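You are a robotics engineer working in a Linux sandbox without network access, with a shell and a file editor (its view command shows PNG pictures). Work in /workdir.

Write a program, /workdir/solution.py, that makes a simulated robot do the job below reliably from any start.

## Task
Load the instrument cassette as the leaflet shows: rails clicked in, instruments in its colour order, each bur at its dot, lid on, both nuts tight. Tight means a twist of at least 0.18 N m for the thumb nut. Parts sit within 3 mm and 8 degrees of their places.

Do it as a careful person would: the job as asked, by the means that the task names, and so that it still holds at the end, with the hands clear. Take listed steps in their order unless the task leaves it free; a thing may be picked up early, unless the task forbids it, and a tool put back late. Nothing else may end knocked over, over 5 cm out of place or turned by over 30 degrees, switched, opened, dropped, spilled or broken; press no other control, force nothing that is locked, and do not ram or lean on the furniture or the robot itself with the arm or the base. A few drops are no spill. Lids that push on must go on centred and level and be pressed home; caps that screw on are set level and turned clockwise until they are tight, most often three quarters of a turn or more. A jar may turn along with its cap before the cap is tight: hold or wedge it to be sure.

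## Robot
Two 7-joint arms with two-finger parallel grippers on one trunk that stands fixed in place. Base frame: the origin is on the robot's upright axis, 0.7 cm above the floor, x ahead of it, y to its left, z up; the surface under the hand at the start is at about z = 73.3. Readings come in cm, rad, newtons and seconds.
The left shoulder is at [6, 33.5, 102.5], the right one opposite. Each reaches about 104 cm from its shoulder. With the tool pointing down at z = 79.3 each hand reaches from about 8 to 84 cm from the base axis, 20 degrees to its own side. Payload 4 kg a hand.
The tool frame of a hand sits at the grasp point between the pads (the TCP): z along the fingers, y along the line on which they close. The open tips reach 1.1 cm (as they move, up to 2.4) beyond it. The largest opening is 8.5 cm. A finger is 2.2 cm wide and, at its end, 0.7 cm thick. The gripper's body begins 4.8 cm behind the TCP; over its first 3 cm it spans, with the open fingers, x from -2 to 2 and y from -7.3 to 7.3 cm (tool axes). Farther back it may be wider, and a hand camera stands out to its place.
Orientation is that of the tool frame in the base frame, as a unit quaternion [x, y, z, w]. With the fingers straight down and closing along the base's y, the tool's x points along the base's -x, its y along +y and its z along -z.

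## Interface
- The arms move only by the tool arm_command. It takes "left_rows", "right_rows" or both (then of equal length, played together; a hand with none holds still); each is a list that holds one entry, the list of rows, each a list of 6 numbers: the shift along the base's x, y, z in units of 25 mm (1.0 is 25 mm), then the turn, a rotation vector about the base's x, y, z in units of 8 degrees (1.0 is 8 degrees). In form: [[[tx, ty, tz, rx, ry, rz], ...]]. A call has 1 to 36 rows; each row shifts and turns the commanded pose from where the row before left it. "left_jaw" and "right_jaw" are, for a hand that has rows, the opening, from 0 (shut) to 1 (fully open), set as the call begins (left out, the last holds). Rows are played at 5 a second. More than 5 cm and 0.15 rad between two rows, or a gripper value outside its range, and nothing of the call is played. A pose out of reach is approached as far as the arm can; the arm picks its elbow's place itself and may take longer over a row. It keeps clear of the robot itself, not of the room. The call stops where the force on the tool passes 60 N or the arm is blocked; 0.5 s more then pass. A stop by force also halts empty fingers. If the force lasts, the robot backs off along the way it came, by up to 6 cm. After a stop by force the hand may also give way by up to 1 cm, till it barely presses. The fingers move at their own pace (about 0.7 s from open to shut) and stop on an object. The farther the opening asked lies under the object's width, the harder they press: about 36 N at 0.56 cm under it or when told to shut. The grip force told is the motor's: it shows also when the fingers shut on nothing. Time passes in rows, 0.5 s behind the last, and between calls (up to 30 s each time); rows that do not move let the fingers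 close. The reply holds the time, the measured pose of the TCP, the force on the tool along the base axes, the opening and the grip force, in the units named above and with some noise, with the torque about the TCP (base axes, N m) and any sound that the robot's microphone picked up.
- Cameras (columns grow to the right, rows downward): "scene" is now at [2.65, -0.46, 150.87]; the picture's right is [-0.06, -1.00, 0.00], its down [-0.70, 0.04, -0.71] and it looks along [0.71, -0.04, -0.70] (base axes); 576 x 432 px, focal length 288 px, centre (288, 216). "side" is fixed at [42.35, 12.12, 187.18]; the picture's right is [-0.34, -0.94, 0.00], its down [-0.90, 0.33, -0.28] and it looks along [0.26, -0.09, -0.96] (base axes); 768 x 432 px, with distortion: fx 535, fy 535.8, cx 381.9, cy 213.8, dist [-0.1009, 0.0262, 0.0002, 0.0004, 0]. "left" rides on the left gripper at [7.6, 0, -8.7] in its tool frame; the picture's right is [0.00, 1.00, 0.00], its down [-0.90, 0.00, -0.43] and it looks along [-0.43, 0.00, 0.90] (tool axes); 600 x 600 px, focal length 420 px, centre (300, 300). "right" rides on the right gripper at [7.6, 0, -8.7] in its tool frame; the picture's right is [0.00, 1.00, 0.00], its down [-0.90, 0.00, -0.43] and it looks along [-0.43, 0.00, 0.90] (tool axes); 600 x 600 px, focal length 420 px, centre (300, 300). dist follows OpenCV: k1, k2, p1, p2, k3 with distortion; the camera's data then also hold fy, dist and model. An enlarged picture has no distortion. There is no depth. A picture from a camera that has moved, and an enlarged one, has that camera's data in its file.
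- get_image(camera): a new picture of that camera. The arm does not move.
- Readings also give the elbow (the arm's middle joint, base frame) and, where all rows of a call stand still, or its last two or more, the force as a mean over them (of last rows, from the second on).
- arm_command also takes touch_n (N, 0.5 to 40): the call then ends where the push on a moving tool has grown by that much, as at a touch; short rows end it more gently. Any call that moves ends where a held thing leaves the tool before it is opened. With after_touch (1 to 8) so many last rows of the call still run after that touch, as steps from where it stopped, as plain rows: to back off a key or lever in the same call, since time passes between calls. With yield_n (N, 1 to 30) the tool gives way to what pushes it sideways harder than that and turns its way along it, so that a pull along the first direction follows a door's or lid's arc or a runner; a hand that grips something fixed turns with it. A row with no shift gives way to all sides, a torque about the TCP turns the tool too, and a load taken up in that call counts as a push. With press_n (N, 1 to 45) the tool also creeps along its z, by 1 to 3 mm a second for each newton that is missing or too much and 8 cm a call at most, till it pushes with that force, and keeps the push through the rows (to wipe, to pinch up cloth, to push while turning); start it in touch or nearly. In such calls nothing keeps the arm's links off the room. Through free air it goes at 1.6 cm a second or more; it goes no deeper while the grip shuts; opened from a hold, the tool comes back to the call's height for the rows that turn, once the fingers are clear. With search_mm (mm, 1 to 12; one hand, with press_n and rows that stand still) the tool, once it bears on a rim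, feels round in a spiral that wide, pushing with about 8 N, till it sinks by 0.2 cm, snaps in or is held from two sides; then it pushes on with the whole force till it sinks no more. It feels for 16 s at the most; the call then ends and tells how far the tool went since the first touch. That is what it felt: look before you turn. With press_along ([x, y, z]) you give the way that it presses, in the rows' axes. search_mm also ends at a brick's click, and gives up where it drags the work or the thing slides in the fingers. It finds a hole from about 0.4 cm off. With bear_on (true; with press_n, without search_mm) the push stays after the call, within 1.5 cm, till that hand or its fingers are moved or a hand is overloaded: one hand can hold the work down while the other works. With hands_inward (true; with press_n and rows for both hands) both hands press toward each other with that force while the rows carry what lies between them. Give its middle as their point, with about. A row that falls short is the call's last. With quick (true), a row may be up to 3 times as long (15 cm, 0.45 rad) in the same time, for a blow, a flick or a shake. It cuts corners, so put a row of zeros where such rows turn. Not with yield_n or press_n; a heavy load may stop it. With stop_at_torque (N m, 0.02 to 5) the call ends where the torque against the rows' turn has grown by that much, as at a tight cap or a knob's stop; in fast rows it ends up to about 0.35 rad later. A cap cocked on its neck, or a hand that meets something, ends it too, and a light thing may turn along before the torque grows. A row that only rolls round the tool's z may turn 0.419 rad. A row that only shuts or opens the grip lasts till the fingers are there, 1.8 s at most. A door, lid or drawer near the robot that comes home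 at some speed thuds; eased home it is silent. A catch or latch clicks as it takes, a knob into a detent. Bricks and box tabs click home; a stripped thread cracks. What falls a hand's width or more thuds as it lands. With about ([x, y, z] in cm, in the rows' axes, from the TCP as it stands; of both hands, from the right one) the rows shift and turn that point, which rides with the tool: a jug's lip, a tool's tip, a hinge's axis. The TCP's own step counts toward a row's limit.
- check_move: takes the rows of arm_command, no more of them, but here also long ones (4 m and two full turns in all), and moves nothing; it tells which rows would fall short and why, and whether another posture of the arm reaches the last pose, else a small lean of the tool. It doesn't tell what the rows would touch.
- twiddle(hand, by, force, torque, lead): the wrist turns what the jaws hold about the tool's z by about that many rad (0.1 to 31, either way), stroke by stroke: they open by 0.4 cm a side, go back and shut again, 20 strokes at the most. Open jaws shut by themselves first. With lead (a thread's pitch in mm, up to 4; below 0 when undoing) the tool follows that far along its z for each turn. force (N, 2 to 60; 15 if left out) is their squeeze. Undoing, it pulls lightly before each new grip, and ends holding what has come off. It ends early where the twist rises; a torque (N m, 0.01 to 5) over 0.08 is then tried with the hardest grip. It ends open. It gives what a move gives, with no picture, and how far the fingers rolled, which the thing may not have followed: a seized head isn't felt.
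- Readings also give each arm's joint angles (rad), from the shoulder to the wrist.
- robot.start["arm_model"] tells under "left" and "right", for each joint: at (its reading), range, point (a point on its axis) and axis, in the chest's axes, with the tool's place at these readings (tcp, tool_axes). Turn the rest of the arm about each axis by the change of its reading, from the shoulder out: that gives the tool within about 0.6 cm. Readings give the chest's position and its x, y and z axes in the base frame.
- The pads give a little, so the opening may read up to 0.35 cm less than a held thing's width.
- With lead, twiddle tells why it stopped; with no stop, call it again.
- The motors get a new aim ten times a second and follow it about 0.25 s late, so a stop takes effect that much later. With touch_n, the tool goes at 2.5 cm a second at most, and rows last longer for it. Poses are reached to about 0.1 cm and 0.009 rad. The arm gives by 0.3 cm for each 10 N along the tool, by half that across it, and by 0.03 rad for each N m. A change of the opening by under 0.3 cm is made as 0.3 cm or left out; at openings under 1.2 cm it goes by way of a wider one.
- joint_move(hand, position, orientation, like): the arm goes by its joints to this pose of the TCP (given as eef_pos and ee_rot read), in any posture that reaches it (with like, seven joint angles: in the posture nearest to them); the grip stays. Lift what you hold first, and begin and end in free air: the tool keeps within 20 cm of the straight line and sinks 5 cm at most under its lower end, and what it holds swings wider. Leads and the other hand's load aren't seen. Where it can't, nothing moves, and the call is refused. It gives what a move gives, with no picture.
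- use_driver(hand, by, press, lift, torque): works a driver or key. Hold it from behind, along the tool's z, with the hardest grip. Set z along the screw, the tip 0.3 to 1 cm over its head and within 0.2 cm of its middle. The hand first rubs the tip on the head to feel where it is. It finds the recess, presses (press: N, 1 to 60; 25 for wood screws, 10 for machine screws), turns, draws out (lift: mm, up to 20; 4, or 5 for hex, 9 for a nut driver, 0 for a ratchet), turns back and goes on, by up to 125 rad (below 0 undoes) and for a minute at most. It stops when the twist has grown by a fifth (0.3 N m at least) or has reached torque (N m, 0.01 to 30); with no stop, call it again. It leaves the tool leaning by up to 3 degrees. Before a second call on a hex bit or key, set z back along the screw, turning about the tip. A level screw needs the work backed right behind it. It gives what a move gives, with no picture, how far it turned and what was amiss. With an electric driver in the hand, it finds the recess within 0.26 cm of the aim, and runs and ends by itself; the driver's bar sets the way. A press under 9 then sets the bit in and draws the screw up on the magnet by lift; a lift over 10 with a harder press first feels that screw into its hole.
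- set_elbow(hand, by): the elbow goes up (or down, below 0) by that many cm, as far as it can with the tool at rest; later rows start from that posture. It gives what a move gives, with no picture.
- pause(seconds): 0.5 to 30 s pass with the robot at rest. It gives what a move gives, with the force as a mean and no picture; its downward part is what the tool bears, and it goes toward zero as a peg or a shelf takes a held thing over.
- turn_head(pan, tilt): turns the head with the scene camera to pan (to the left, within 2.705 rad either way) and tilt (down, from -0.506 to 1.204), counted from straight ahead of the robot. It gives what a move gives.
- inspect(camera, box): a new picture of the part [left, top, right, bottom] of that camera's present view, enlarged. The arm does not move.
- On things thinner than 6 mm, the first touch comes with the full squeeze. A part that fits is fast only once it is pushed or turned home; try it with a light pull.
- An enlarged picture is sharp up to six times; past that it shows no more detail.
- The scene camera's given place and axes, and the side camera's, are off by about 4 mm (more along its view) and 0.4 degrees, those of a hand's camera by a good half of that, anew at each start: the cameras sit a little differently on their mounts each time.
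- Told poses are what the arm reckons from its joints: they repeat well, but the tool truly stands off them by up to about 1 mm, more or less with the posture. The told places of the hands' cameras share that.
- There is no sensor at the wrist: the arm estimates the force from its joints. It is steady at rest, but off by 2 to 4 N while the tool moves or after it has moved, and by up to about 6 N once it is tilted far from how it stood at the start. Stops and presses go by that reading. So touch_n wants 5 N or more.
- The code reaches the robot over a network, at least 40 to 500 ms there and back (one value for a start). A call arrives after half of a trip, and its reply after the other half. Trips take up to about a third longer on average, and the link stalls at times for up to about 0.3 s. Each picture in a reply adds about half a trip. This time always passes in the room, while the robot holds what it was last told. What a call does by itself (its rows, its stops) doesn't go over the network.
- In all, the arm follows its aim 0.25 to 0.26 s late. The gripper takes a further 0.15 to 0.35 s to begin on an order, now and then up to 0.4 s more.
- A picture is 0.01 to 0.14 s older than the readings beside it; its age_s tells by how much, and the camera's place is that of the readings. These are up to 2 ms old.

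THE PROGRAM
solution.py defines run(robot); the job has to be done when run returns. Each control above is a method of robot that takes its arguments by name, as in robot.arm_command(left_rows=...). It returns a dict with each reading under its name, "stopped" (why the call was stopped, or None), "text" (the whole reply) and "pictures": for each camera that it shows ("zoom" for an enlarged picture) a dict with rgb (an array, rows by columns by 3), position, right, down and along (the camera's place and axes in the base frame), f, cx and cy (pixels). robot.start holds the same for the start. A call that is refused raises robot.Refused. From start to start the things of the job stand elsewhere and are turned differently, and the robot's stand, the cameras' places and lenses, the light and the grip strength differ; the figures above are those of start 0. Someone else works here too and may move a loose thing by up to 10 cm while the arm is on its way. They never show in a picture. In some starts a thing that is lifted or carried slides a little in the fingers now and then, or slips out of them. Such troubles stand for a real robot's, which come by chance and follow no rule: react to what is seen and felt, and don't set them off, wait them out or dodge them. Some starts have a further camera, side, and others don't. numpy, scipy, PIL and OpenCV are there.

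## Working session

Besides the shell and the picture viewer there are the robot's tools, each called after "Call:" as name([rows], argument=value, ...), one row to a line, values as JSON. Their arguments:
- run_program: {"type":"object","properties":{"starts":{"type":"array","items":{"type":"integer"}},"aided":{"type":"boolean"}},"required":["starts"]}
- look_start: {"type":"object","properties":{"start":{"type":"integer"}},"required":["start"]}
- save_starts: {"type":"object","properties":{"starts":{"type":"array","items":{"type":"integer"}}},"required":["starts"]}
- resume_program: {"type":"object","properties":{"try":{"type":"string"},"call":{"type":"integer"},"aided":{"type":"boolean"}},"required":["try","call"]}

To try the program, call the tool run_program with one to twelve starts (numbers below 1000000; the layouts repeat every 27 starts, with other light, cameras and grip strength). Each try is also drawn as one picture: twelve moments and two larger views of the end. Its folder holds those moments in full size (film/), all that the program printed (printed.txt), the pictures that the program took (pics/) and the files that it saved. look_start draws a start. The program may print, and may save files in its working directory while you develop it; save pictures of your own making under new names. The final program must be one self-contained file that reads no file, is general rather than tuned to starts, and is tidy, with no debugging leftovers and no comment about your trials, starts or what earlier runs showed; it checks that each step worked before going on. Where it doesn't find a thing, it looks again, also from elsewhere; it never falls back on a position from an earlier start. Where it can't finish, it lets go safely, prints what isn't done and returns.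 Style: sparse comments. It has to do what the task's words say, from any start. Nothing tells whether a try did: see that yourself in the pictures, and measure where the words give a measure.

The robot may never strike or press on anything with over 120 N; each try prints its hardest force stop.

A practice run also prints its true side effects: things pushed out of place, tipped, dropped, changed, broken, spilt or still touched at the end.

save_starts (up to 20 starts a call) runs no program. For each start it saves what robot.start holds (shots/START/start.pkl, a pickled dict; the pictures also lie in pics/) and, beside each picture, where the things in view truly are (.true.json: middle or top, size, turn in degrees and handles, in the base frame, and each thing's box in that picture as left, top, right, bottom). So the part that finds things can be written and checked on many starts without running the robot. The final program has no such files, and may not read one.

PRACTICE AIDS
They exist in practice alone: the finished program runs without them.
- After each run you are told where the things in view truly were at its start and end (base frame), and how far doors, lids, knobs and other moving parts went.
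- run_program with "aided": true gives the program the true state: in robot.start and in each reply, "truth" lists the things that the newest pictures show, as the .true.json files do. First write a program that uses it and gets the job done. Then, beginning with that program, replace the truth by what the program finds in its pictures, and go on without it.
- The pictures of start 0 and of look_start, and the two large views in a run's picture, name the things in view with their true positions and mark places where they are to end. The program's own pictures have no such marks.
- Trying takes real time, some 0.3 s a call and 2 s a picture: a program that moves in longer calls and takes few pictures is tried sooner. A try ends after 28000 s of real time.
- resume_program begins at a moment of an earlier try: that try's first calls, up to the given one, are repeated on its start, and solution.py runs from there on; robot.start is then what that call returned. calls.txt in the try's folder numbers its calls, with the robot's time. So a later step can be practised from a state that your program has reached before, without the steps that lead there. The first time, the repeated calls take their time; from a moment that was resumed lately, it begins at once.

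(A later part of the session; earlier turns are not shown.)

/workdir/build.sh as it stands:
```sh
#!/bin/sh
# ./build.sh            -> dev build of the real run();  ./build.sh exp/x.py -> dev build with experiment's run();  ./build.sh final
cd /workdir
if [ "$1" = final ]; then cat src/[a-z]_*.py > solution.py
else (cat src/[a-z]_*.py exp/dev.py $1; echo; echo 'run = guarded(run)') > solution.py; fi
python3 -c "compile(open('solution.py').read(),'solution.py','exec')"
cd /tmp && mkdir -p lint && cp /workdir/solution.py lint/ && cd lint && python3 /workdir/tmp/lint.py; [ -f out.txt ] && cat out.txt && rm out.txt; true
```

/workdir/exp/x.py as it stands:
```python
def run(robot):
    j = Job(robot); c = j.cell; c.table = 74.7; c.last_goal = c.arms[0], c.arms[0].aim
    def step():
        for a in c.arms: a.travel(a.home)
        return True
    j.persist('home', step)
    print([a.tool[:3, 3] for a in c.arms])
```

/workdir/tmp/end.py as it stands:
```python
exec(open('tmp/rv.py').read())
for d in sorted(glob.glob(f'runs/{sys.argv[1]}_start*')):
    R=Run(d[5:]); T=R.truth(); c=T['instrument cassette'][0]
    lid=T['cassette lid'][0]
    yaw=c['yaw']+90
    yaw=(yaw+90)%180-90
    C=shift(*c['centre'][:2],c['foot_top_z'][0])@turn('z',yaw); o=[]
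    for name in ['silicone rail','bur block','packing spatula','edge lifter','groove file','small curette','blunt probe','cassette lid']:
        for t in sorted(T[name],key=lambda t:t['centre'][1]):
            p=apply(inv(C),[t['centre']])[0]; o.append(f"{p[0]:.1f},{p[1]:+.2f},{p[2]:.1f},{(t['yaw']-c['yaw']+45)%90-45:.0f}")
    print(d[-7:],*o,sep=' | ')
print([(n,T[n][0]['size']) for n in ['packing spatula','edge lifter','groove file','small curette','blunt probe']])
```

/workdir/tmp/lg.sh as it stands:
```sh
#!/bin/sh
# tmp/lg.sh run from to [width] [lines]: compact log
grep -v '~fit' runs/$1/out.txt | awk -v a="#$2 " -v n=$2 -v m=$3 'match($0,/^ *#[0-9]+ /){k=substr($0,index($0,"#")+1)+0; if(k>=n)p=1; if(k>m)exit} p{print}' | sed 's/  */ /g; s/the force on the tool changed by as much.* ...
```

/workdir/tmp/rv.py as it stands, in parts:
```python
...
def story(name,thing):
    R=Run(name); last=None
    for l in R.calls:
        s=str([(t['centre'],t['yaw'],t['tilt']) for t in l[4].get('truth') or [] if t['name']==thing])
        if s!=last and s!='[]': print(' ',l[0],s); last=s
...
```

Call:
run_program(starts=[30,52,39,54,56,58,59,61,62,64,65,68], aided=true)

```text
start 30: the program ran to its end; ended at 1793 s after 804 calls; force stops 0; side effects: none; picture: runs/040_start30/film.png
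truly, at the start (base frame, cm): instrument cassette middle [57.2, -2.7, 76.2], turned -101.0 degrees; tapered bur middle [75.3, -30.2, 75.1], turned 39.0 degrees; diamond bur middle [72.7, -51.0, 76.9], turned 80.0 degrees; ceramic bur middle [68.1, -47.4, 75.6], turned 91.0 degrees; coarse sanding bur middle [69.9, -34.4, 75.9], turned -173.0 degrees; fine sanding bur middle [69.4, -27.3, 75.8], turned -7.0 degrees; polishing bur middle [68.2, -41.2, 75.7], turned -124.0 degrees; bur block middle [57.1, -48.4, 76.0], turned 9.0 degrees; blunt probe middle [57.9, -35.4, 76.4], turned -90.0 degrees; small curette middle [65.9, -35.4, 76.4], turned -90.0 degrees; groove file middle [49.9, -35.3, 76.4], turned -90.0 degrees; edge lifter middle [61.9, -35.4, 76.4], turned -90.0 degrees; packing spatula middle [53.9, -35.3, 76.4], turned -90.0 degrees; cassette lid middle [69.3, 28.1, 77.8], turned -89.0 degrees; silicone rail middle [53.2, 31.3, 76.1], turned 1.0 degrees; silicone rail middle [56.3, 33.7, 75.8], turned -6.0 degrees
truly, at the end (base frame, cm): instrument cassette middle [57.1, -2.8, 76.2], turned -101.0 degrees; diamond bur middle [63.4, -0.8, 77.0], turned 28.0 degrees; ceramic bur middle [63.1, -2.8, 77.0], turned 135.0 degrees; coarse sanding bur middle [62.6, -4.9, 77.0], turned 115.0 degrees; fine sanding bur middle [62.3, -6.9, 77.0], turned 111.0 degrees; polishing bur middle [61.9, -9.1, 77.0], turned 129.0 degrees; bur block middle [62.8, -4.3, 75.7], turned -101.0 degrees; blunt probe middle [51.0, -1.6, 76.1], turned -101.0 degrees; small curette middle [53.3, -2.0, 76.1], turned -101.0 degrees; groove file middle [55.5, -2.6, 76.1], turned -101.0 degrees; edge lifter middle [57.6, -3.0, 76.1], turned -101.0 degrees; packing spatula middle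 [59.9, -3.4, 76.1], turned -101.0 degrees; cassette lid middle [57.2, -2.9, 78.8], turned -101.0 degrees; silicone rail middle [56.2, 1.4, 75.8], turned 79.0 degrees; silicone rail middle [54.7, -6.4, 75.8], turned -101.0 degrees; thumb nut middle [59.4, 9.1, 78.5], turned 165.0 degrees
left rail: the left arm was stopped
The cassette is loaded and closed.

start 52: the program ran to its end; ended at 1642 s after 715 calls; force stops 0; side effects: none; picture: runs/040_start52/film.png
truly, at the start (base frame, cm): instrument cassette middle [65.2, 1.0, 75.2], turned -80.0 degrees; tapered bur middle [80.0, -26.7, 75.9], turned -91.0 degrees; diamond bur middle [74.7, -45.8, 74.7], turned -80.0 degrees; ceramic bur middle [78.0, -41.3, 74.5], turned 179.0 degrees; coarse sanding bur middle [77.7, -30.9, 74.8], turned 169.0 degrees; fine sanding bur middle [77.9, -22.7, 74.7], turned -171.0 degrees; polishing bur middle [79.9, -35.1, 76.0], turned -91.0 degrees; bur block middle [65.4, -43.0, 74.9], turned -1.0 degrees; blunt probe middle [65.8, -29.2, 75.4], turned -91.0 degrees; small curette middle [73.8, -29.4, 75.4], turned -91.0 degrees; groove file middle [57.8, -29.1, 75.4], turned -91.0 degrees; edge lifter middle [69.8, -29.3, 75.4], turned -91.0 degrees; packing spatula middle [61.8, -29.1, 75.4], turned -91.0 degrees; cassette lid middle [72.8, 31.5, 76.7], turned -90.0 degrees; silicone rail middle [52.0, 35.2, 74.0], turned 5.0 degrees; silicone rail middle [61.6, 34.9, 75.1], turned 0.0 degrees
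truly, at the end (base frame, cm): instrument cassette middle [65.4, 1.0, 75.2], turned -80.0 degrees; diamond bur middle [70.6, 5.2, 75.9], turned 154.0 degrees; coarse sanding bur middle [71.3, 1.0, 76.0], turned 138.0 degrees; fine sanding bur middle [71.7, -1.0, 75.9], turned -123.0 degrees; bur block middle [71.2, 1.7, 74.6], turned -80.0 degrees; blunt probe middle [59.3, -0.1, 75.1], turned -80.0 degrees; small curette middle [61.5, 0.2, 75.1], turned -80.0 degrees; groove file middle [63.7, 0.7, 75.1], turned -80.0 degrees; edge lifter middle [65.9, 1.0, 75.1], turned -80.0 degrees; packing spatula middle [68.1, 1.5, 75.1], turned -80.0 degrees; cassette lid middle [65.4, 0.9, 77.7], turned -80.0 degrees; silicone rail middle [64.4, -3.3, 74.8], turned -79.0 degrees; silicone rail middle [63.0, 4.6, 74.8], turned 100.0 degrees; thumb nut middle [63.2, 12.9, 77.5], turned 176.0 degrees; thumb nut middle [67.6, -10.9, 77.5], turned 176.0 degrees; cassette left board middle [67.6, 31.4, 74.3], turned -90.0 degrees
The cassette is loaded and closed.

start 39: the program ran to its end; ended at 1583 s after 830 calls; force stops 0; side effects: none; picture: runs/040_start39/film.png
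truly, at the start (base frame, cm): instrument cassette middle [57.1, -4.3, 75.1], turned -79.0 degrees; tapered bur middle [71.1, -28.1, 74.7], turned -5.0 degrees; diamond bur middle [79.1, -49.4, 73.8], turned 55.0 degrees; ceramic bur middle [71.8, -41.8, 74.5], turned -174.0 degrees; coarse sanding bur middle [73.4, -33.5, 76.0], turned 6.0 degrees; fine sanding bur middle [76.7, -26.6, 73.9], turned -4.0 degrees; polishing bur middle [69.5, -38.7, 74.6], turned 0.0 degrees; bur block middle [60.8, -49.6, 74.7], turned 32.0 degrees; blunt probe middle [59.1, -31.5, 75.3], turned -88.0 degrees; small curette middle [67.1, -31.3, 75.3], turned -88.0 degrees; groove file middle [51.1, -31.8, 75.3], turned -88.0 degrees; edge lifter middle [63.1, -31.4, 75.3], turned -88.0 degrees; packing spatula middle [55.1, -31.7, 75.3], turned -88.0 degrees; cassette lid middle [65.7, 26.9, 76.7], turned -92.0 degrees; silicone rail middle [49.0, 33.7, 74.7], turned -154.0 degrees; silicone rail middle [54.6, 30.8, 75.0], turned -2.0 degrees
truly, at the end (base frame, cm): instrument cassette middle [57.1, -4.2, 75.1], turned -80.0 degrees; fine sanding bur middle [63.4, -6.2, 75.9], turned -136.0 degrees; bur block middle [62.9, -3.5, 74.6], turned -80.0 degrees; blunt probe middle [51.1, -5.3, 75.0], turned -80.0 degrees; small curette middle [53.3, -4.9, 75.0], turned -80.0 degrees; groove file middle [55.4, -4.4, 75.0], turned -80.0 degrees; edge lifter middle [57.7, -4.3, 75.0], turned -80.0 degrees; packing spatula middle [60.0, -4.4, 75.0], turned -80.0 degrees; cassette lid middle [57.2, -4.2, 77.7], turned -80.0 degrees; silicone rail middle [56.2, -8.4, 74.7], turned 100.0 degrees; silicone rail middle [54.7, -0.6, 74.7], turned 100.0 degrees; thumb nut middle [59.3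, -16.1, 77.4], turned -153.0 degrees; thumb nut middle [54.9, 7.7, 77.4], turned -39.0 degrees; cassette right board middle [62.2, -34.7, 74.3], turned -88.0 degrees; cassette left board middle [60.5, 27.1, 74.2], turned -92.0 degrees
green instrument: the right arm was stopped
lid: the lid cannot be made out in the fingers
The cassette is loaded and closed.

start 54: the program ran to its end; ended at 1472 s after 676 calls; force stops 0; side effects: none; picture: runs/040_start54/film.png
truly, at the start (base frame, cm): instrument cassette middle [67.0, 2.4, 75.7], turned -99.0 degrees; tapered bur middle [76.6, -24.4, 75.2], turned 36.0 degrees; diamond bur middle [77.2, -46.1, 74.4], turned 73.0 degrees; ceramic bur middle [75.1, -36.7, 75.1], turned -53.0 degrees; coarse sanding bur middle [79.4, -27.2, 76.5], turned -97.0 degrees; fine sanding bur middle [80.5, -18.8, 76.5], turned -97.0 degrees; polishing bur middle [76.1, -30.8, 75.2], turned -137.0 degrees; bur block middle [62.7, -40.6, 75.5], turned -158.0 degrees; blunt probe middle [65.5, -24.0, 75.9], turned -97.0 degrees; small curette middle [73.4, -25.0, 75.9], turned -97.0 degrees; groove file middle [57.6, -23.0, 75.9], turned -97.0 degrees; edge lifter middle [69.5, -24.5, 75.9], turned -97.0 degrees; packing spatula middle [61.5, -23.5, 75.9], turned -97.0 degrees; cassette lid middle [78.6, 34.8, 77.3], turned -97.0 degrees; silicone rail middle [63.2, 40.3, 75.6], turned -7.0 degrees; silicone rail middle [68.0, 39.7, 75.6], turned -7.0 degrees
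truly, at the end (base frame, cm): instrument cassette middle [67.1, 2.3, 75.7], turned -98.0 degrees; tapered bur middle [73.6, 6.7, 76.5], turned 119.0 degrees; diamond bur middle [73.3, 4.6, 76.5], turned 133.0 degrees; ceramic bur middle [73.0, 2.5, 76.5], turned 96.0 degrees; coarse sanding bur middle [72.7, 0.5, 76.5], turned -31.0 degrees; fine sanding bur middle [72.4, -1.6, 76.5], turned -50.0 degrees; polishing bur middle [72.2, -3.7, 76.5], turned 118.0 degrees; bur block middle [72.8, 1.1, 75.2], turned -98.0 degrees; blunt probe middle [61.0, 3.2, 75.6], turned -98.0 degrees; small curette middle [63.2, 2.8, 75.6], turned -98.0 degrees; groove file middle [65.4, 2.5, 75.6], turned -98.0 degrees; edge lifter middle [67.6, 2.2, 75.6], turned -98.0 degrees; packing spatula middle [69.9, 1.9, 75.6], turned -98.0 degrees; cassette lid middle [67.2, 2.3, 78.3], turned -98.0 degrees; silicone rail middle [64.9, -1.4, 75.3], turned 82.0 degrees; silicone rail middle [66.0, 6.5, 75.3], turned -98.0 degrees
The cassette is loaded and closed.

start 56: the program ran to its end; ended at 1363 s after 759 calls; force stops 0; side effects: none; picture: runs/040_start56/film.png
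truly, at the start (base frame, cm): instrument cassette middle [53.9, 2.6, 75.6], turned -88.0 degrees; tapered bur middle [76.6, -21.2, 74.3], turned 19.0 degrees; diamond bur middle [71.5, -41.6, 75.1], turned 177.0 degrees; ceramic bur middle [70.1, -34.7, 75.0], turned 44.0 degrees; coarse sanding bur middle [71.1, -27.5, 75.3], turned 180.0 degrees; fine sanding bur middle [73.4, -20.4, 76.4], turned -90.0 degrees; polishing bur middle [75.9, -31.8, 75.1], turned -150.0 degrees; bur block middle [61.3, -44.7, 75.3], turned 38.0 degrees; blunt probe middle [59.3, -27.5, 75.8], turned -90.0 degrees; small curette middle [67.3, -27.4, 75.8], turned -90.0 degrees; groove file middle [51.3, -27.5, 75.8], turned -90.0 degrees; edge lifter middle [63.3, -27.4, 75.8], turned -90.0 degrees; packing spatula middle [55.3, -27.5, 75.8], turned -90.0 degrees; cassette lid middle [67.0, 33.5, 77.2], turned -90.0 degrees; silicone rail middle [46.6, 38.6, 75.0], turned -179.0 degrees; silicone rail middle [55.8, 36.9, 75.5], turned 0.0 degrees
truly, at the end (base frame, cm): instrument cassette middle [53.9, 2.7, 75.6], turned -88.0 degrees; tapered bur middle [59.5, 8.2, 76.4], turned -64.0 degrees; diamond bur middle [59.6, 6.1, 76.4], turned 129.0 degrees; ceramic bur middle [59.6, 4.0, 76.4], turned 60.0 degrees; coarse sanding bur middle [59.6, 2.0, 76.4], turned 92.0 degrees; polishing bur middle [59.9, -2.3, 76.4], turned 115.0 degrees; bur block middle [59.7, 2.5, 75.1], turned -88.0 degrees; blunt probe middle [47.7, 2.5, 75.5], turned -88.0 degrees; small curette middle [49.9, 2.5, 75.5], turned -88.0 degrees; groove file middle [52.1, 2.6, 75.5], turned -88.0 degrees; edge lifter middle [54.4, 2.7, 75.5], turned -88.0 degrees; packing spatula middle [56.7, 2.8, 75.5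], turned -88.0 degrees; cassette lid middle [54.0, 2.6, 78.2], turned -88.0 degrees; silicone rail middle [52.0, 6.6, 75.2], turned 92.0 degrees; silicone rail middle [52.3, -1.4, 75.2], turned -88.0 degrees; thumb nut middle [54.3, -9.4, 77.9], turned -155.0 degrees
white bur: the fingers did not close on the white bur
white bur: the right arm was stopped
The cassette is loaded and closed.

start 58: the program ran to its end; ended at 1486 s after 700 calls; force stops 0; side effects: none; picture: runs/040_start58/film.png
truly, at the start (base frame, cm): instrument cassette middle [60.2, -3.0, 75.4], turned -88.0 degrees; tapered bur middle [74.3, -26.7, 74.9], turned -2.0 degrees; diamond bur middle [75.2, -42.6, 74.1], turned -45.0 degrees; ceramic bur middle [67.5, -39.4, 74.8], turned 114.0 degrees; coarse sanding bur middle [68.6, -29.9, 75.1], turned 81.0 degrees; fine sanding bur middle [72.3, -24.3, 76.2], turned -95.0 degrees; polishing bur middle [71.3, -36.8, 76.2], turned -95.0 degrees; bur block middle [60.2, -48.3, 75.1], turned 127.0 degrees; blunt probe middle [57.6, -30.0, 75.6], turned -95.0 degrees; small curette middle [65.6, -30.7, 75.6], turned -95.0 degrees; groove file middle [49.6, -29.4, 75.6], turned -95.0 degrees; edge lifter middle [61.6, -30.4, 75.6], turned -95.0 degrees; packing spatula middle [53.6, -29.7, 75.6], turned -95.0 degrees; cassette lid middle [71.2, 28.8, 77.0], turned -103.0 degrees; silicone rail middle [54.1, 36.2, 75.0], turned 94.0 degrees; silicone rail middle [61.1, 34.7, 75.3], turned -13.0 degrees
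truly, at the end (base frame, cm): instrument cassette middle [60.1, -3.0, 75.4], turned -88.0 degrees; tapered bur middle [65.8, 2.4, 76.2], turned -171.0 degrees; diamond bur middle [65.9, 0.3, 76.2], turned 80.0 degrees; ceramic bur middle [65.8, -1.8, 76.2], turned 145.0 degrees; coarse sanding bur middle [66.0, -3.9, 76.2], turned 145.0 degrees; fine sanding bur middle [66.0, -6.0, 76.2], turned -76.0 degrees; polishing bur middle [66.2, -8.1, 76.2], turned 123.0 degrees; bur block middle [66.0, -3.2, 74.9], turned -88.0 degrees; blunt probe middle [54.0, -3.3, 75.3], turned -88.0 degrees; small curette middle [56.2, -3.1, 75.3], turned -88.0 degrees; groove file middle [58.5, -3.1, 75.3], turned -88.0 degrees; edge lifter middle [60.7, -3.0, 75.3], turned -88.0 degrees; packing spatula middle [62.9, -3.0, 75.3], turned -88.0 degrees; cassette lid middle [60.2, -3.1, 78.0], turned -88.0 degrees; silicone rail middle [58.3, 0.9, 75.0], turned 92.0 degrees; silicone rail middle [58.6, -7.1, 75.0], turned -88.0 degrees
left nut: the left arm was stopped
The cassette is loaded and closed.

start 59: the program ran to its end; ended at 1596 s after 901 calls; force stops 0; side effects: none; picture: runs/040_start59/film.png
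truly, at the start (base frame, cm): instrument cassette middle [62.8, -0.3, 76.2], turned -110.0 degrees; tapered bur middle [71.9, -27.4, 75.7], turned 169.0 degrees; diamond bur middle [72.2, -44.5, 76.9], turned -100.0 degrees; ceramic bur middle [74.7, -39.9, 75.5], turned 8.0 degrees; coarse sanding bur middle [71.3, -32.2, 75.8], turned 48.0 degrees; fine sanding bur middle [71.9, -23.1, 75.7], turned -36.0 degrees; polishing bur middle [71.7, -36.7, 75.7], turned -25.0 degrees; bur block middle [58.1, -41.9, 75.9], turned -10.0 degrees; blunt probe middle [60.5, -28.3, 76.4], turned -100.0 degrees; small curette middle [68.4, -29.6, 76.4], turned -100.0 degrees; groove file middle [52.6, -27.0, 76.4], turned -100.0 degrees; edge lifter middle [64.4, -29.0, 76.4], turned -100.0 degrees; packing spatula middle [56.5, -27.6, 76.4], turned -100.0 degrees; cassette lid middle [73.6, 30.3, 77.7], turned -98.0 degrees; silicone rail middle [52.4, 34.2, 75.5], turned 172.0 degrees; silicone rail middle [63.0, 35.3, 76.1], turned -8.0 degrees
truly, at the end (base frame, cm): instrument cassette middle [62.9, -0.3, 76.2], turned -110.0 degrees; coarse sanding bur middle [68.0, -3.3, 76.9], turned 124.0 degrees; fine sanding bur middle [67.3, -5.2, 76.9], turned 124.0 degrees; bur block middle [68.2, -2.7, 75.6], turned -110.0 degrees; blunt probe middle [57.1, 1.8, 76.1], turned -110.0 degrees; small curette middle [59.2, 1.0, 76.1], turned -110.0 degrees; groove file middle [61.2, 0.1, 76.1], turned -110.0 degrees; edge lifter middle [63.3, -0.6, 76.1], turned -110.0 degrees; packing spatula middle [65.5, -1.3, 76.1], turned -110.0 degrees; cassette lid middle [62.9, -0.4, 78.7], turned -110.0 degrees; silicone rail middle [62.6, 4.0, 75.8], turned 70.0 degrees; silicone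 rail middle [59.9, -3.5, 75.8], turned -110.0 degrees; thumb nut middle [58.7, -11.7, 78.5], turned 144.0 degrees; thumb nut middle [67.0, 11.0, 78.5], turned 24.0 degrees; cassette right board middle [62.9, -32.2, 75.4], turned -100.0 degrees; cassette left board middle [68.5, 31.0, 75.3], turned -98.0 degrees
gold bur: the gold bur does not go into its seat
white bur: the right arm was stopped
The cassette is loaded and closed.

start 61: the program ran to its end; ended at 1508 s after 734 calls; force stops 0; side effects: none; picture: runs/040_start61/film.png
truly, at the start (base frame, cm): instrument cassette middle [64.0, 6.9, 75.7], turned -102.0 degrees; diamond bur middle [79.0, -42.5, 74.4], turned -108.0 degrees; ceramic bur middle [79.3, -34.4, 76.4], turned -93.0 degrees; coarse sanding bur middle [75.9, -21.3, 75.3], turned -2.0 degrees; fine sanding bur middle [81.1, -13.0, 74.4], turned -105.0 degrees; polishing bur middle [79.6, -30.2, 76.5], turned -93.0 degrees; bur block middle [65.5, -39.8, 75.4], turned -14.0 degrees; blunt probe middle [65.7, -23.8, 75.9], turned -93.0 degrees; small curette middle [73.7, -24.2, 75.9], turned -93.0 degrees; groove file middle [57.7, -23.3, 75.9], turned -93.0 degrees; edge lifter middle [69.7, -24.0, 75.9], turned -93.0 degrees; packing spatula middle [61.7, -23.5, 75.9], turned -93.0 degrees; cassette lid middle [78.6, 39.2, 77.2], turned -93.0 degrees; silicone rail middle [55.7, 49.8, 74.5], turned 162.0 degrees; silicone rail middle [65.6, 47.3, 75.3], turned -167.0 degrees; thumb nut middle [62.0, 30.2, 76.7], turned 177.0 degrees
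truly, at the end (base frame, cm): instrument cassette middle [64.1, 6.9, 75.7], turned -101.0 degrees; diamond bur middle [70.5, 8.8, 76.4], turned 22.0 degrees; coarse sanding bur middle [69.6, 4.8, 76.5], turned 136.0 degrees; fine sanding bur middle [69.2, 2.6, 76.4], turned 41.0 degrees; bur block middle [69.7, 5.3, 75.1], turned -101.0 degrees; blunt probe middle [58.0, 8.1, 75.6], turned -101.0 degrees; small curette middle [60.2, 7.6, 75.6], turned -101.0 degrees; groove file middle [62.3, 7.1, 75.6], turned -101.0 degrees; edge lifter middle [64.6, 6.7, 75.6], turned -101.0 degrees; packing spatula middle [66.8, 6.3, 75.6], turned -101.0 degrees; cassette lid middle [64.1, 6.8, 78.2], turned -101.0 degrees; silicone rail middle [63.2, 11.1, 75.3], turned 78.0 degrees; silicone rail middle [61.6, 3.3, 75.3], turned 79.0 degrees; thumb nut middle [61.7, -5.0, 78.0], turned 154.0 degrees; thumb nut middle [66.4, 18.7, 78.0], turned 13.0 degrees; cassette left board middle [73.4, 39.5, 74.8], turned -93.0 degrees
left rail: the left rail has slid in the fingers
yellow instrument: the yellow instrument has slid in the fingers
The cassette is loaded and closed.

start 62: the program ran to its end; ended at 1363 s after 716 calls; force stops 0; side effects: none; picture: runs/040_start62/film.png
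truly, at the start (base frame, cm): instrument cassette middle [53.4, -8.6, 75.2], turned -105.0 degrees; tapered bur middle [70.0, -33.4, 74.7], turned 2.0 degrees; diamond bur middle [68.6, -47.4, 74.7], turned -4.0 degrees; ceramic bur middle [72.3, -45.9, 75.9], turned -91.0 degrees; coarse sanding bur middle [74.2, -39.3, 74.8], turned 175.0 degrees; fine sanding bur middle [74.7, -30.1, 74.7], turned 0.0 degrees; polishing bur middle [72.4, -41.7, 76.0], turned -91.0 degrees; bur block middle [56.5, -53.0, 74.9], turned 142.0 degrees; blunt probe middle [58.3, -35.9, 75.4], turned -91.0 degrees; small curette middle [66.3, -36.0, 75.4], turned -91.0 degrees; groove file middle [50.3, -35.8, 75.4], turned -91.0 degrees; edge lifter middle [62.3, -36.0, 75.4], turned -91.0 degrees; packing spatula middle [54.3, -35.9, 75.4], turned -91.0 degrees; cassette lid middle [67.6, 22.0, 76.7], turned -95.0 degrees; silicone rail middle [43.6, 36.1, 74.0], turned -16.0 degrees; silicone rail middle [56.8, 26.4, 75.1], turned -5.0 degrees
truly, at the end (base frame, cm): instrument cassette middle [53.4, -8.6, 75.2], turned -106.0 degrees; coarse sanding bur middle [58.7, -11.2, 76.0], turned 37.0 degrees; fine sanding bur middle [58.1, -13.3, 76.0], turned -142.0 degrees; bur block middle [58.9, -10.5, 74.6], turned -106.0 degrees; blunt probe middle [47.4, -6.9, 75.1], turned -105.0 degrees; small curette middle [49.6, -7.6, 75.1], turned -106.0 degrees; groove file middle [51.7, -8.3, 75.1], turned -106.0 degrees; edge lifter middle [53.9, -8.9, 75.1], turned -106.0 degrees; packing spatula middle [56.1, -9.5, 75.1], turned -106.0 degrees; cassette lid middle [53.4, -8.7, 77.7], turned -106.0 degrees; silicone rail middle [52.8, -4.3, 74.8], turned 74.0 degrees; silicone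 rail middle [50.7, -12.0, 74.8], turned 74.0 degrees; thumb nut middle [50.1, -20.3, 77.5], turned 18.0 degrees; thumb nut middle [56.6, 3.0, 77.5], turned 94.0 degrees; cassette right board middle [61.2, -39.4, 74.4], turned -91.0 degrees; cassette left board middle [62.4, 22.4, 74.3], turned -95.0 degrees
bur block: the bur block is no longer where it was
The cassette is loaded and closed.

start 64: the program ran to its end; ended at 1285 s after 707 calls; force stops 0; side effects: none; picture: runs/040_start64/film.png
truly, at the start (base frame, cm): instrument cassette middle [68.5, 6.5, 75.9], turned -96.0 degrees; tapered bur middle [79.6, -22.0, 76.7], turned -94.0 degrees; diamond bur middle [81.6, -38.9, 74.6], turned 11.0 degrees; ceramic bur middle [74.7, -36.8, 75.3], turned 137.0 degrees; coarse sanding bur middle [79.4, -26.2, 76.7], turned -94.0 degrees; fine sanding bur middle [79.7, -16.0, 76.7], turned 178.0 degrees; polishing bur middle [75.9, -27.5, 75.4], turned -40.0 degrees; bur block middle [67.9, -42.0, 75.6], turned -98.0 degrees; blunt probe middle [65.3, -23.9, 76.1], turned -94.0 degrees; small curette middle [73.3, -24.4, 76.1], turned -94.0 degrees; groove file middle [57.3, -23.4, 76.1], turned -94.0 degrees; edge lifter middle [69.3, -24.2, 76.1], turned -94.0 degrees; packing spatula middle [61.3, -23.6, 76.1], turned -94.0 degrees; cassette lid middle [76.9, 35.4, 77.5], turned -95.0 degrees; silicone rail middle [57.3, 41.3, 75.4], turned 175.0 degrees; silicone rail middle [66.1, 39.8, 75.8], turned -5.0 degrees
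truly, at the end (base frame, cm): instrument cassette middle [68.5, 6.5, 75.9], turned -96.0 degrees; coarse sanding bur middle [74.2, 4.8, 76.7], turned -31.0 degrees; fine sanding bur middle [74.0, 2.7, 76.7], turned -42.0 degrees; bur block middle [74.3, 5.5, 75.4], turned -96.0 degrees; blunt probe middle [62.4, 7.2, 75.8], turned -96.0 degrees; small curette middle [64.6, 6.9, 75.8], turned -96.0 degrees; groove file middle [66.9, 6.7, 75.8], turned -96.0 degrees; edge lifter middle [69.1, 6.4, 75.8], turned -96.0 degrees; packing spatula middle [71.4, 6.2, 75.8], turned -96.0 degrees; cassette lid middle [68.6, 6.4, 78.5], turned -97.0 degrees; silicone rail middle [67.3, 10.7, 75.5], turned 84.0 degrees; silicone rail middle [66.4, 2.7, 75.5], turned -96.0 degrees; thumb nut middle [67.2, -5.5, 78.2], turned -90.0 degrees; thumb nut middle [69.9, 18.5, 78.2], turned -127.0 degrees; cassette left board middle [71.7, 35.8, 75.0], turned -95.0 degrees
The cassette is loaded and closed.

start 65: the program ran to its end; ended at 1462 s after 749 calls; force stops 0; side effects: none; picture: runs/040_start65/film.png
truly, at the start (base frame, cm): instrument cassette middle [59.4, 6.5, 75.1], turned -71.0 degrees; tapered bur middle [74.0, -21.8, 74.6], turned -176.0 degrees; diamond bur middle [72.0, -35.3, 74.6], turned -133.0 degrees; ceramic bur middle [78.6, -32.8, 74.5], turned 9.0 degrees; coarse sanding bur middle [76.7, -25.0, 75.9], turned -90.0 degrees; fine sanding bur middle [76.7, -16.6, 75.9], turned -90.0 degrees; polishing bur middle [74.2, -30.1, 74.6], turned -142.0 degrees; bur block middle [62.3, -37.3, 74.9], turned 0.0 degrees; blunt probe middle [62.5, -23.5, 75.3], turned -90.0 degrees; small curette middle [70.5, -23.6, 75.3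], turned -90.0 degrees; groove file middle [54.5, -23.4, 75.3], turned -90.0 degrees; edge lifter middle [66.5, -23.5, 75.3], turned -90.0 degrees; packing spatula middle [58.5, -23.5, 75.3], turned -90.0 degrees; cassette lid middle [71.2, 37.3, 76.7], turned -90.0 degrees; silicone rail middle [50.8, 44.9, 74.5], turned 180.0 degrees; silicone rail middle [60.0, 40.9, 75.0], turned 0.0 degrees
truly, at the end (base frame, cm): instrument cassette middle [59.3, 6.5, 75.1], turned -71.0 degrees; tapered bur middle [63.2, 13.3, 75.9], turned 34.0 degrees; diamond bur middle [63.9, 11.3, 75.9], turned 131.0 degrees; ceramic bur middle [64.5, 9.4, 75.9], turned 172.0 degrees; coarse sanding bur middle [65.1, 7.4, 75.9], turned 30.0 degrees; bur block middle [64.9, 8.0, 74.6], turned -71.0 degrees; blunt probe middle [53.5, 4.6, 75.0], turned -71.0 degrees; small curette middle [55.6, 5.2, 75.0], turned -71.0 degrees; groove file middle [57.8, 5.9, 75.0], turned -71.0 degrees; edge lifter middle [59.9, 6.7, 75.0], turned -71.0 degrees; packing spatula middle [62.0, 7.3, 75.0], turned -71.0 degrees; cassette lid middle [59.4, 6.5, 77.7], turned -72.0 degrees; silicone rail middle [56.4, 9.8, 74.7], turned 109.0 degrees; silicone rail middle [59.0, 2.2, 74.7], turned 109.0 degrees; thumb nut middle [55.5, 18.0, 77.4], turned -21.0 degrees; thumb nut middle [63.2, -5.0, 77.4], turned 124.0 degrees
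left rail: the left rail has slid in the fingers
grey bur: the fingers did not close on the grey bur
white bur: the fingers did not close on the white bur
The cassette is loaded and closed.

start 68: the program ran to its end; ended at 1564 s after 813 calls; force stops 0; side effects: none; picture: runs/040_start68/film.png
truly, at the start (base frame, cm): instrument cassette middle [64.1, -8.6, 75.0], turned -92.0 degrees; tapered bur middle [80.6, -33.4, 75.8], turned -92.0 degrees; diamond bur middle [89.9, -56.0, 73.7], turned 121.0 degrees; ceramic bur middle [76.0, -47.0, 74.4], turned 61.0 degrees; coarse sanding bur middle [88.8, -42.5, 73.9], turned 146.0 degrees; fine sanding bur middle [78.1, -24.5, 73.8], turned -80.0 degrees; polishing bur middle [77.0, -44.2, 74.5], turned -13.0 degrees; bur block middle [68.4, -53.6, 74.5], turned -169.0 degrees; blunt probe middle [66.3, -35.5, 75.2], turned -92.0 degrees; small curette middle [74.3, -35.9, 75.2], turned -92.0 degrees; groove file middle [58.3, -35.2, 75.2], turned -92.0 degrees; edge lifter middle [70.3, -35.7, 75.2], turned -92.0 degrees; packing spatula middle [62.3, -35.4, 75.2], turned -92.0 degrees; cassette lid middle [76.8, 23.2, 76.6], turned -95.0 degrees; silicone rail middle [54.8, 28.6, 73.8], turned -1.0 degrees; silicone rail middle [65.9, 27.6, 74.9], turned -5.0 degrees
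truly, at the end (base frame, cm): instrument cassette middle [64.0, -8.7, 75.0], turned -92.0 degrees; tapered bur middle [70.0, -3.8, 75.8], turned -89.0 degrees; diamond bur middle [70.0, -5.7, 75.8], turned 164.0 degrees; ceramic bur middle [69.9, -7.8, 75.8], turned 174.0 degrees; coarse sanding bur middle [69.8, -10.1, 75.8], turned -3.0 degrees; fine sanding bur middle [69.8, -12.1, 75.8], turned 16.0 degrees; polishing bur middle [69.7, -14.2, 75.8], turned 142.0 degrees; bur block middle [69.8, -9.4, 74.5], turned -92.0 degrees; blunt probe middle [57.9, -8.5, 74.9], turned -92.0 degrees; small curette middle [60.1, -8.6, 74.9], turned -92.0 degrees; groove file middle [62.3, -8.8, 74.9], turned -92.0 degrees; edge lifter middle [64.6, -8.8, 74.9], turned -92.0 degrees; packing spatula middle [66.8, -8.9, 74.9], turned -92.0 degrees; cassette lid middle [64.1, -8.8, 77.6], turned -92.0 degrees; silicone rail middle [62.5, -4.7, 74.6], turned -92.0 degrees; silicone rail middle [62.2, -12.7, 74.6], turned 88.0 degrees
right rail: the left arm was stopped
purple instrument: the purple instrument has slid in the fingers
The cassette is loaded and closed.
```

```bash
cd /workdir
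python3 tmp/sum.py 040 | cut -c1-900; grep -n 'leant\|stopped in row' runs/040_*/out.txt | grep -v 'changed by as much' | sed 's/  */ /g; s/runs.040_//; s/.out.txt//' | cut -c1-260 | head -20
```

```text
== 040_start30 1793 rigR:203[.13 PUSH .18 PUSH .18 PUSH .19 PUSH .11 PUSH * .20] lefR:193[!#131 left arm was stopped! .17 PUSH .75 PUSH .46 PUSH .66 PUSH * -.00] burB:53[-.00] oraI:58[.05] purI:46[.05] greI:51[.05] yelI:53[-.01] redI:46[.04] greB:114[ROLL PUT .00] golB:51[-.03] whiB:46[.04] broB:79[PUT -.03] pinB:49[.04] blaB:56[.03 .00 .05 .06 .12 .07 .08 .00 -.04 .00 -.04 .15 .03] lid:80[.02] lefN:283[.61 TIGH tw.51 .06] rigN:292[.59 TIGH tw.41 .07]
== 040_start39 1583 rigR:49[* .06] lefR:43[* .02] burB:56[-.01] oraI:48[.42 PUSH .01] purI:38[.16] greI:55[!#198 right arm was stopped! .03] yelI:35[.03] redI:45[.02] greB:99[ROLL PUT -.03] golB:63[PUT -.09] whiB:111[ROLL PUT ROLL -.01] broB:171[thud ROLL PUT -.06] pinB:67[PUT .00] blaB:45[.02 -.02 -.03 .09 .01 .03 .07 -.05 -.06 .04 -.05 .03 -.01] lid:106[!#659 lid cannot be made out in fingers! SET PUT .00] lefN:260[.61 TIGH tw.28 .04] rigN:261[.60 TIGH tw.41 .05]
== 040_start52 1642 rigR:112[.16 PUSH * .21] lefR:59[* .03] burB:54[-.01] oraI:55[.02] purI:47[.10] greI:49[.06] yelI:47[.07] redI:55[.01] greB:56[-.03] golB:60[-.05] whiB:94[ROLL ROLL .05] broB:79[PUT -.05] pinB:81[PUT .00] blaB:52[.00 .01 .00 .03 .07 .03 .03 -.02 -.04 .05 .00 .05 .03] lid:79[.11] lefN:277[.62 TIGH tw.33 .06] rigN:346[PUT .59 TIGH tw.31 .04]
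== 040_start54 1471 rigR:66[* .25] lefR:46[* .24] burB:55[-.01] oraI:47[.04] purI:52[.05] greI:45[.04] yelI:45[.07] redI:46[.08] greB:88[PUT -.05] golB:77[PUT -.08] whiB:47[.01] broB:43[-.01] pinB:45[.04] blaB:51[-.02 .01 .08 -.00 .08 .07 .03 -.02 -.08 .03 -.04 -.01 .01] lid:74[-.05] lefN:275[.56 TIGH tw.21 .07] rigN:329[PUT .58 TIGH tw.35 .06]
== 040_start56 1363 rigR:48[* .11] lefR:41[* .16] burB:39[-.01] oraI:37[.03] purI:38[.02] greI:33[.04] yelI:40[.03] redI:34[.04] greB:97[ROLL PUT -.02] golB:60[PUT -.06] whiB:98[!#365 fingers did not close on white bu! !#366 right arm was stopped! PUT -.00] broB:59[PUT -.01] pinB:34[.01] blaB:68[PUT .00 .00 .02 .03 .04 .06 .10 -.02 -.07 -.01 -.01 .05 -.01] lid:46[.03] lefN:257[.59 TIGH tw.41 .04] rigN:298[.56 TIGH tw.48 .05]
== 040_start58 1486 rigR:58[* .12] lefR:48[* .07] burB:56[.00] oraI:52[.03] purI:45[.06] greI:49[.07] yelI:43[.03] redI:51[.10] greB:82[PUT -.05] golB:49[-.08] whiB:40[.03] broB:71[PUT -.07] pinB:41[-.01] blaB:52[-.00 -.01 .08 .01 .06 .03 .06 -.05 -.06 .01 -.03 .03 .02] lid:67[.06] lefN:322[!#540 left arm was stopped! .62 TIGH tw.40 .04] rigN:325[PUT .59 TIGH tw.21 .04]
== 040_start59 1596 rigR:237[.12 PUSH .12 PUSH .08 PUSH .10 PUSH .17 PUSH .62 PUSH .74 PUSH .92 PUSH * -.01] lefR:40[* .17] burB:42[-.00] oraI:35[.04] purI:33[.06] greI:38[.06] yelI:36[.03] redI:44[.05] greB:74[PUT .00] golB:96[!#454 gold bur does not go into its sea! SET PUT -.09] whiB:125[ROLL ROLL PUT thud !#538 right arm was stopped! .04] broB:61[PUT -.03] pinB:38[.01] blaB:78[ROLL ROLL .04 -.01 .03 .03 .10 .07 .05 -.00 -.06 .06 -.03 .03 .02] lid:51[.07] lefN:258[.59 TIGH tw.66 .05] rigN:277[.61 TIGH tw.30 .06]
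== 040_start61 1508 rigR:88[PUT * .16] lefR:100[!#78 left rail has slid in fingers! SET PUT * .02] burB:50[-.01] oraI:49[.07] purI:43[.03] greI:40[.05] yelI:92[!#246 yellow instrument has slid in fin! SET PUT .03] redI:48[.08] greB:53[-.00] golB:63[ROLL -.05] whiB:41[.01] broB:42[-.01] pinB:84[PUT -.01] blaB:45[-.00 .02 .07 -.06 .09 .05 .06 -.03 -.03 .03 .01 -.02 -.00] lid:66[-.08] lefN:272[.60 TIGH tw.26 .09] rigN:296[.58 TIGH tw.42 .05]
== 040_start62 1363 rigR:53[* .09] lefR:78[PUT * .14] burB:65[!#100 bur block is no longer where it w! .01] oraI:41[.06] purI:38[.03] greI:37[.06] yelI:44[.04] redI:35[.08] greB:68[PUT -.00] golB:39[-.06] whiB:42[.03] broB:87[ROLL PUT -.04] pinB:65[PUT -.01] blaB:47[.05 -.01 .04 .09 .11 .06 .08 -.00 -.06 .02 -.03 -.01 .16] lid:55[-.01] lefN:261[.62 TIGH tw.31 .04] rigN:275[.60 TIGH tw.33 .05]
== 040_start64 1284 rigR:50[* .17] lefR:44[* .16] burB:40[.07] oraI:40[.05] purI:33[.04] greI:36[.05] yelI:37[.05] redI:36[.08] greB:37[-.21] golB:90[ROLL PUT -.08] whiB:68[PUT .06] broB:32[.05] pinB:36[-.06] blaB:72[PUT -.00 -.01 -.01 .10 .09 .08 .06 -.03 -.08 .00 -.02 -.04 .01] lid:48[.11] lefN:260[.55 TIGH tw.57 .04] rigN:294[PUT .58 TIGH tw.43 .04]
== 040_start65 1462 rigR:58[* .00] lefR:93[!#64 left rail has slid in fingers! SET PUT * .05] burB:45[-.01] oraI:45[.18] purI:37[.03] greI:38[.01] yelI:38[.05] redI:40[.05] greB:129[!#289 fingers did not close on grey bur! ROLL PUT -.01] golB:43[-.06] whiB:144[ROLL ROLL !#407 fingers did not close on white bu! PUT .03] broB:39[-.04] pinB:37[-.03] blaB:42[-.00 -.02 .04 .06 .07 .04 .07 -.01 -.03 .00 -.02 .01 -.03] lid:56[-.01] lefN:264[.60 TIGH tw.43 .10] rigN:278[.59 TIGH tw.35 .06]
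== 040_start68 1564 rigR:71[* !#46 left arm was stopped! .03] lefR:65[* .08] burB:116[PUT PUT .02] oraI:40[.04] purI:83[!#193 purple instrument has slid in fin! SET PUT .00] greI:38[.07] yelI:43[.06] redI:38[.05] greB:41[.01] golB:112[SEAR PUT -.06] whiB:103[PUT PUT .01] broB:75[PUT -.04] pinB:69[PUT -.02] blaB:39[-.03 -.03 -.00 .06 .02 .05 .07 -.02 -.10 .00 -.07 -.04 -.02] lid:56[-.12] lefN:256[.60 TIGH tw.36 .06] rigN:286[.56 TIGH tw.31 .06]
start30:552: #131 276s l rows=18 [56.21 1.48 79.34] F [-0.8 -0.7 0.7] w 0.0 31.6 rel -0.02 -0.00 1.35 |-0.0 0.1 -0.2 stopped in row 18 (left hand): the held thing left the tool; the commanded pose is now the measured one
start39:673: #198 281s r rows=16 [ 54.56 -23.59 83.78] F [-0.9 1.7 1.4] w 0.0 29.5 stopped in row 5 (right hand): the held thing left the tool; the commanded pose is now the measured one
start56:1186: #366 519s r rows=3 jaw=0.05 [ 70.96 -36.3 77.88] F [-1.7 0.6 -1.1] w 0.41 0.0 stopped in row 2 (right hand): the held thing left the tool; the commanded pose is now the measured one
start58:1608: #540 863s l rows=6 [53.38 22.72 81.23] F [ 1.7 -1.8 0.4] w 0.0 29.9 stopped in row 6 (left hand): the held thing left the tool; the commanded pose is now the measured one
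start59:1472: #538 792s r rows=18 [48.44 -6.39 85.5 ] F [ 1.1 -1.4 -0.7] w 0.0 30.0 heard: thud stopped in row 4 (right hand): the held thing left the tool; the commanded pose is now the measured one
start68:282: #46 87s l rows=6 [ 61.87 -12.56 78.05] F [2.1 0.4 3.3] w 1.6 0.2 stopped in row 4 (left hand): the held thing left the tool; the commanded pose is now the measured one
```

```bash
cd /workdir && python3 tmp/end.py 040; cat > tmp/t2.py <<'E'
exec(open('tmp/rv.py').read())
story('040_start39','packing spatula'); story('040_start39','cassette lid')
E
python3 tmp/t2.py | head -40; tmp/lg.sh 040_start39 648 690 170 50
```

```text
start30 | -1.7,-3.99,1.4,0 | -1.7,+3.95,1.4,0 | 5.9,-0.38,1.3,0 | 2.9,-0.05,1.7,0 | 0.5,-0.10,1.7,0 | -1.6,-0.11,1.7,0 | -3.9,+0.06,1.7,0 | -6.2,+0.01,1.7,0 | 0.1,-0.08,4.4,0
start39 | -1.6,-3.98,1.4,0 | -1.7,+3.96,1.4,0 | 5.8,-0.32,1.3,0 | 2.8,-0.70,1.7,0 | 0.6,-0.20,1.7,0 | -1.7,+0.10,1.7,0 | -3.9,-0.03,1.7,0 | -6.1,-0.04,1.7,0 | 0.1,-0.02,4.4,0
start52 | -1.7,-4.06,1.4,1 | -1.7,+3.96,1.4,0 | 5.8,-0.32,1.2,0 | 2.7,+0.02,1.7,0 | 0.5,-0.09,1.7,0 | -1.7,-0.00,1.7,0 | -4.0,-0.11,1.7,0 | -6.2,-0.02,1.7,0 | -0.0,-0.10,4.3,0
start54 | -1.7,-3.97,1.4,0 | -1.7,+4.01,1.4,0 | 5.8,-0.40,1.3,0 | 2.8,-0.01,1.7,0 | 0.5,-0.03,1.7,0 | -1.7,-0.04,1.7,0 | -3.9,-0.05,1.7,0 | -6.2,+0.04,1.7,0 | 0.1,+0.01,4.4,0
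start56 | -1.7,-4.04,1.4,0 | -1.8,+3.96,1.4,0 | 5.8,-0.40,1.3,0 | 2.8,+0.00,1.7,0 | 0.5,-0.02,1.7,0 | -1.8,-0.04,1.7,0 | -4.0,-0.06,1.7,0 | -6.2,+0.02,1.7,0 | 0.1,-0.10,4.4,0
start58 | -1.6,-4.05,1.4,0 | -1.7,+3.96,1.4,0 | 5.9,-0.41,1.3,0 | 2.8,-0.10,1.7,0 | 0.6,-0.02,1.7,0 | -1.6,-0.04,1.7,0 | -3.9,+0.04,1.7,0 | -6.1,-0.09,1.7,0 | 0.1,-0.10,4.4,0
start59 | -1.7,-4.03,1.4,0 | -1.8,+3.94,1.4,0 | 5.8,-0.44,1.2,0 | 2.8,-0.05,1.7,0 | 0.5,-0.15,1.7,0 | -1.7,-0.21,1.7,0 | -3.9,-0.04,1.7,0 | -6.2,-0.01,1.7,0 | 0.0,-0.09,4.3,0
start61 | -1.8,-4.01,1.4,0 | -1.7,+3.95,1.4,-1 | 5.8,-0.50,1.2,0 | 2.8,-0.07,1.7,0 | 0.5,-0.10,1.7,0 | -1.8,-0.15,1.7,0 | -4.0,-0.06,1.7,0 | -6.2,+0.01,1.7,0 | 0.0,-0.10,4.3,0
start62 | -1.7,-4.01,1.4,0 | -1.8,+3.97,1.4,0 | 5.8,-0.31,1.2,0 | 2.8,-0.12,1.7,0 | 0.6,-0.15,1.7,0 | -1.7,-0.18,1.7,0 | -3.9,-0.09,1.7,0 | -6.2,-0.02,1.7,1 | 0.0,-0.10,4.3,0
start64 | -1.7,-4.00,1.4,0 | -1.6,+4.05,1.4,0 | 5.9,-0.39,1.3,0 | 2.9,+0.00,1.7,0 | 0.6,-0.04,1.7,0 | -1.6,+0.03,1.7,0 | -3.9,-0.01,1.7,0 | -6.1,+0.06,1.7,0 | 0.1,-0.09,4.4,-1
start65 | -1.7,-3.97,1.4,0 | -1.7,+4.06,1.4,0 | 5.8,-0.40,1.3,0 | 2.8,-0.12,1.7,0 | 0.6,-0.01,1.7,0 | -1.6,-0.08,1.7,0 | -3.9,-0.02,1.7,0 | -6.1,+0.09,1.7,0 | 0.1,-0.03,4.4,-1
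start68 | -1.7,-4.06,1.4,0 | -1.6,+3.95,1.4,0 | 5.8,-0.50,1.3,0 | 2.8,-0.10,1.7,0 | 0.6,-0.08,1.7,0 | -1.7,-0.16,1.7,0 | -3.9,-0.04,1.7,0 | -6.1,-0.01,1.7,0 | 0.1,-0.10,4.4,0
[('packing spatula', [17.2, 1.0, 1.0]), ('edge lifter', [17.2, 1.0, 1.0]), ('groove file', [17.2, 1.0, 1.0]), ('small curette', [17.2, 1.0, 1.0]), ('blunt probe', [17.2, 1.0, 1.0])]
  3 [([55.1, -31.7, 75.3], -88.0, 0)]
  133 [([55.1, -31.7, 76.9], -88.0, 0)]
  135 [([60.1, -4.9, 77.2], -79.0, 0)]
  147 [([60.0, -4.4, 75.0], -79.0, 0)]
  183 [([60.0, -4.4, 75.0], -79.0, 30)]
  718 [([60.0, -4.4, 75.0], -80.0, 30)]
  3 [([65.7, 26.9, 76.7], -92.0, 0)]
  658 [([65.7, 26.9, 78.3], -92.0, 0)]
  660 [([57.1, -4.1, 80.7], -80.0, 0)]
  669 [([28.8, -4.2, 75.9], -77.0, 0)]
  680 [([28.7, -4.2, 77.5], -77.0, 0)]
  682 [([57.0, -4.3, 80.5], -79.0, 0)]
  692 [([57.2, -4.2, 77.7], -79.0, 0)]
  718 [([57.1, -4.2, 77.7], -80.0, 0)]
  757 [([57.2, -4.2, 77.7], -80.0, 0)]
 #649 970s l rows=23 jaw=1.00 [ 62.97 22.19 105.36] F [ 0.6 0.9 -1.5] w 8.51 0.0
 grid802 V287 <65.58 26.88 73.96 |0.0 -0.0 -2.0> d<-0.06 -0.05 0.21 |0.0 -0.0 -2.0>
 < examine True 4.9s
 > offset lid
 < offset [32.28,-0.93,12.67] 0.0s
 > best
 < best Plan(left c0.0 w1.4 g<0.00 0.00 6.10 |180.0 0.0 -90.0> t<65.58 26.88 80.25 |-180.0 0.0 -92.0> to<57.06 -4.25 81.19 |-180.0 0.0 -79.3>) 0.0s
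 > post_watcher left lid
 #651 975s r rows=20 jaw=1.00 [35.34 -5.27 98.13] F [-2.5 -1.8 3. ] w 8.51 0.1
 > take lid
 #652 980s l rows=23 jaw=0.41 [65.59 26.87 82.69] F [-0.5 0.9 -1.5] w 3.55 0.1
 grid803 V288 <65.60 26.76 73.93 |-0.0 0.1 -2.0> d<0.02 -0.12 -0.23 |-0.0 0.1 0.0>
 #654 982s l rows=6 jaw=0.35 [65.62 26.81 81.55] F [-0.1 1.3 -0.7] w 3.03 0.0
 #655 984s l rows=7 touch_n=8 [65.58 26.76 79.87] F [-0.1 1.7 -0.4] w 3.03 0.0
 #656 986s l rows=4 jaw=0.00 [65.59 26.8 79.91] F [-0.9 1.7 0.3] w 1.41 38.9
 #657 988s l rows=6 [65.63 26.74 81.52] F [-0.3 0.8 -3.9] w 1.41 38.7
 > insert lid
 grid804 V289 <57.11 -4.26 73.27 |0.0 0.1 10.8> d<0.05 -0.02 -0.12 |0.0 0.1 0.1>
 #659 993s l rows=17 [57.05 -4.18 83.95] F [ 1.2 1.9 -4. ] w 1.41 39.4 rel 0.00 0.02 2.88 |-0.2 0.0 -0.3
 > measure_grip left
 grid805 V290 None
 !! Setback the lid cannot be made out in the fingers
 > offset lid
 < offset [0.02,2.92,0.34] 0.0s
 > set_aside left
 > put_down left
 #661 1001s r rows=36 [ 38. -48. 100.49] F [-1.2 1.6 -0.9] w 8.51 0.0
 #662 1002s r rows=1 [ 38. -48. 100.49] F [-1.2 1.3 -1. ] w 8.51 0.1
 #663 1006s l rows=17 [28.72 -4.19 80.85] F [ 1.1 1.7 -3. ] w 1.41 38.7
 #664 1008s l rows=7 touch_n=8 [28.73 -4.2 79.13] F [ 0.8 1.8 -3.1] w 1.41 38.6
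 #665 1010s l rows=3 jaw=0.21 [28.73 -4.19 79.13] F [ 0.8 2.3 -1.2] w 1.85 0.1
 #666 1011s l rows=6 [28.78 -4.2 81.1 ] F [ 0.2 2.2 -1.7] w 1.85 0.1
 #667 1013s l rows=4 [28.74 -4.2 83.74] F [-0.2 1.8 -2.5] w 1.85 0.1
 #668 1016s r rows=14 jaw=1.00 [51.87 -5.63 93.13] F [-0.2 -0.9 -0.1] w 8.51 0.1
 grid806 V291 <57.07 -4.27 73.33 |0.0 0.2 10.8> d<0.01 -0.02 -0.06 |0.0 0.2 0.1>
 > load lid
 > examine lid
 #670 1021s l rows=19 [ 37.95 48.01 100.46] F [-0.1 0.6 -1.1] w 1.85 0.2
 #671 1024s r rows=13 jaw=1.00 [ 26.09 0.4 104.51] F [-0.8 0.5 0.6] w 8.51 0.1
 grid807 V292 <28.69 -4.20 73.29 |0.1 0.1 13.1> d<-0.02 0.01 -0.47 |0.1 0.1 0.1>
 < examine True 7.2s
 > offset lid
 < offset [28.37,-1.61,2.30] 0.0s
 > best
 < best Plan(right c0.0 w1.4 g<-0.00 0.00 6.10 |180.0 0.0 90.0> t<28.70 -4.21 79.48 |-179.9 -0.1 103.1> to<57.07 -4.27 81.13 |180.0 0.0 100.8>) 0.0s
 > post_watcher right lid
 #673 1028s l rows=13 jaw=1.00 [63.62 16.42 98.08] F [-1.8 1.4 -2.8] w 8.51 0.0
 > take lid
 #674 1033s r rows=24 jaw=0.41 [28.72 -4.22 81.99] F [-1.1 1. 0.8] w 3.48 0.1
 grid808 V293 <28.75 -4.17 73.22 |-0.0 0.1 13.1> d<0.06 0.02 -0.17 |-0.2 -0.0 0.0>
```

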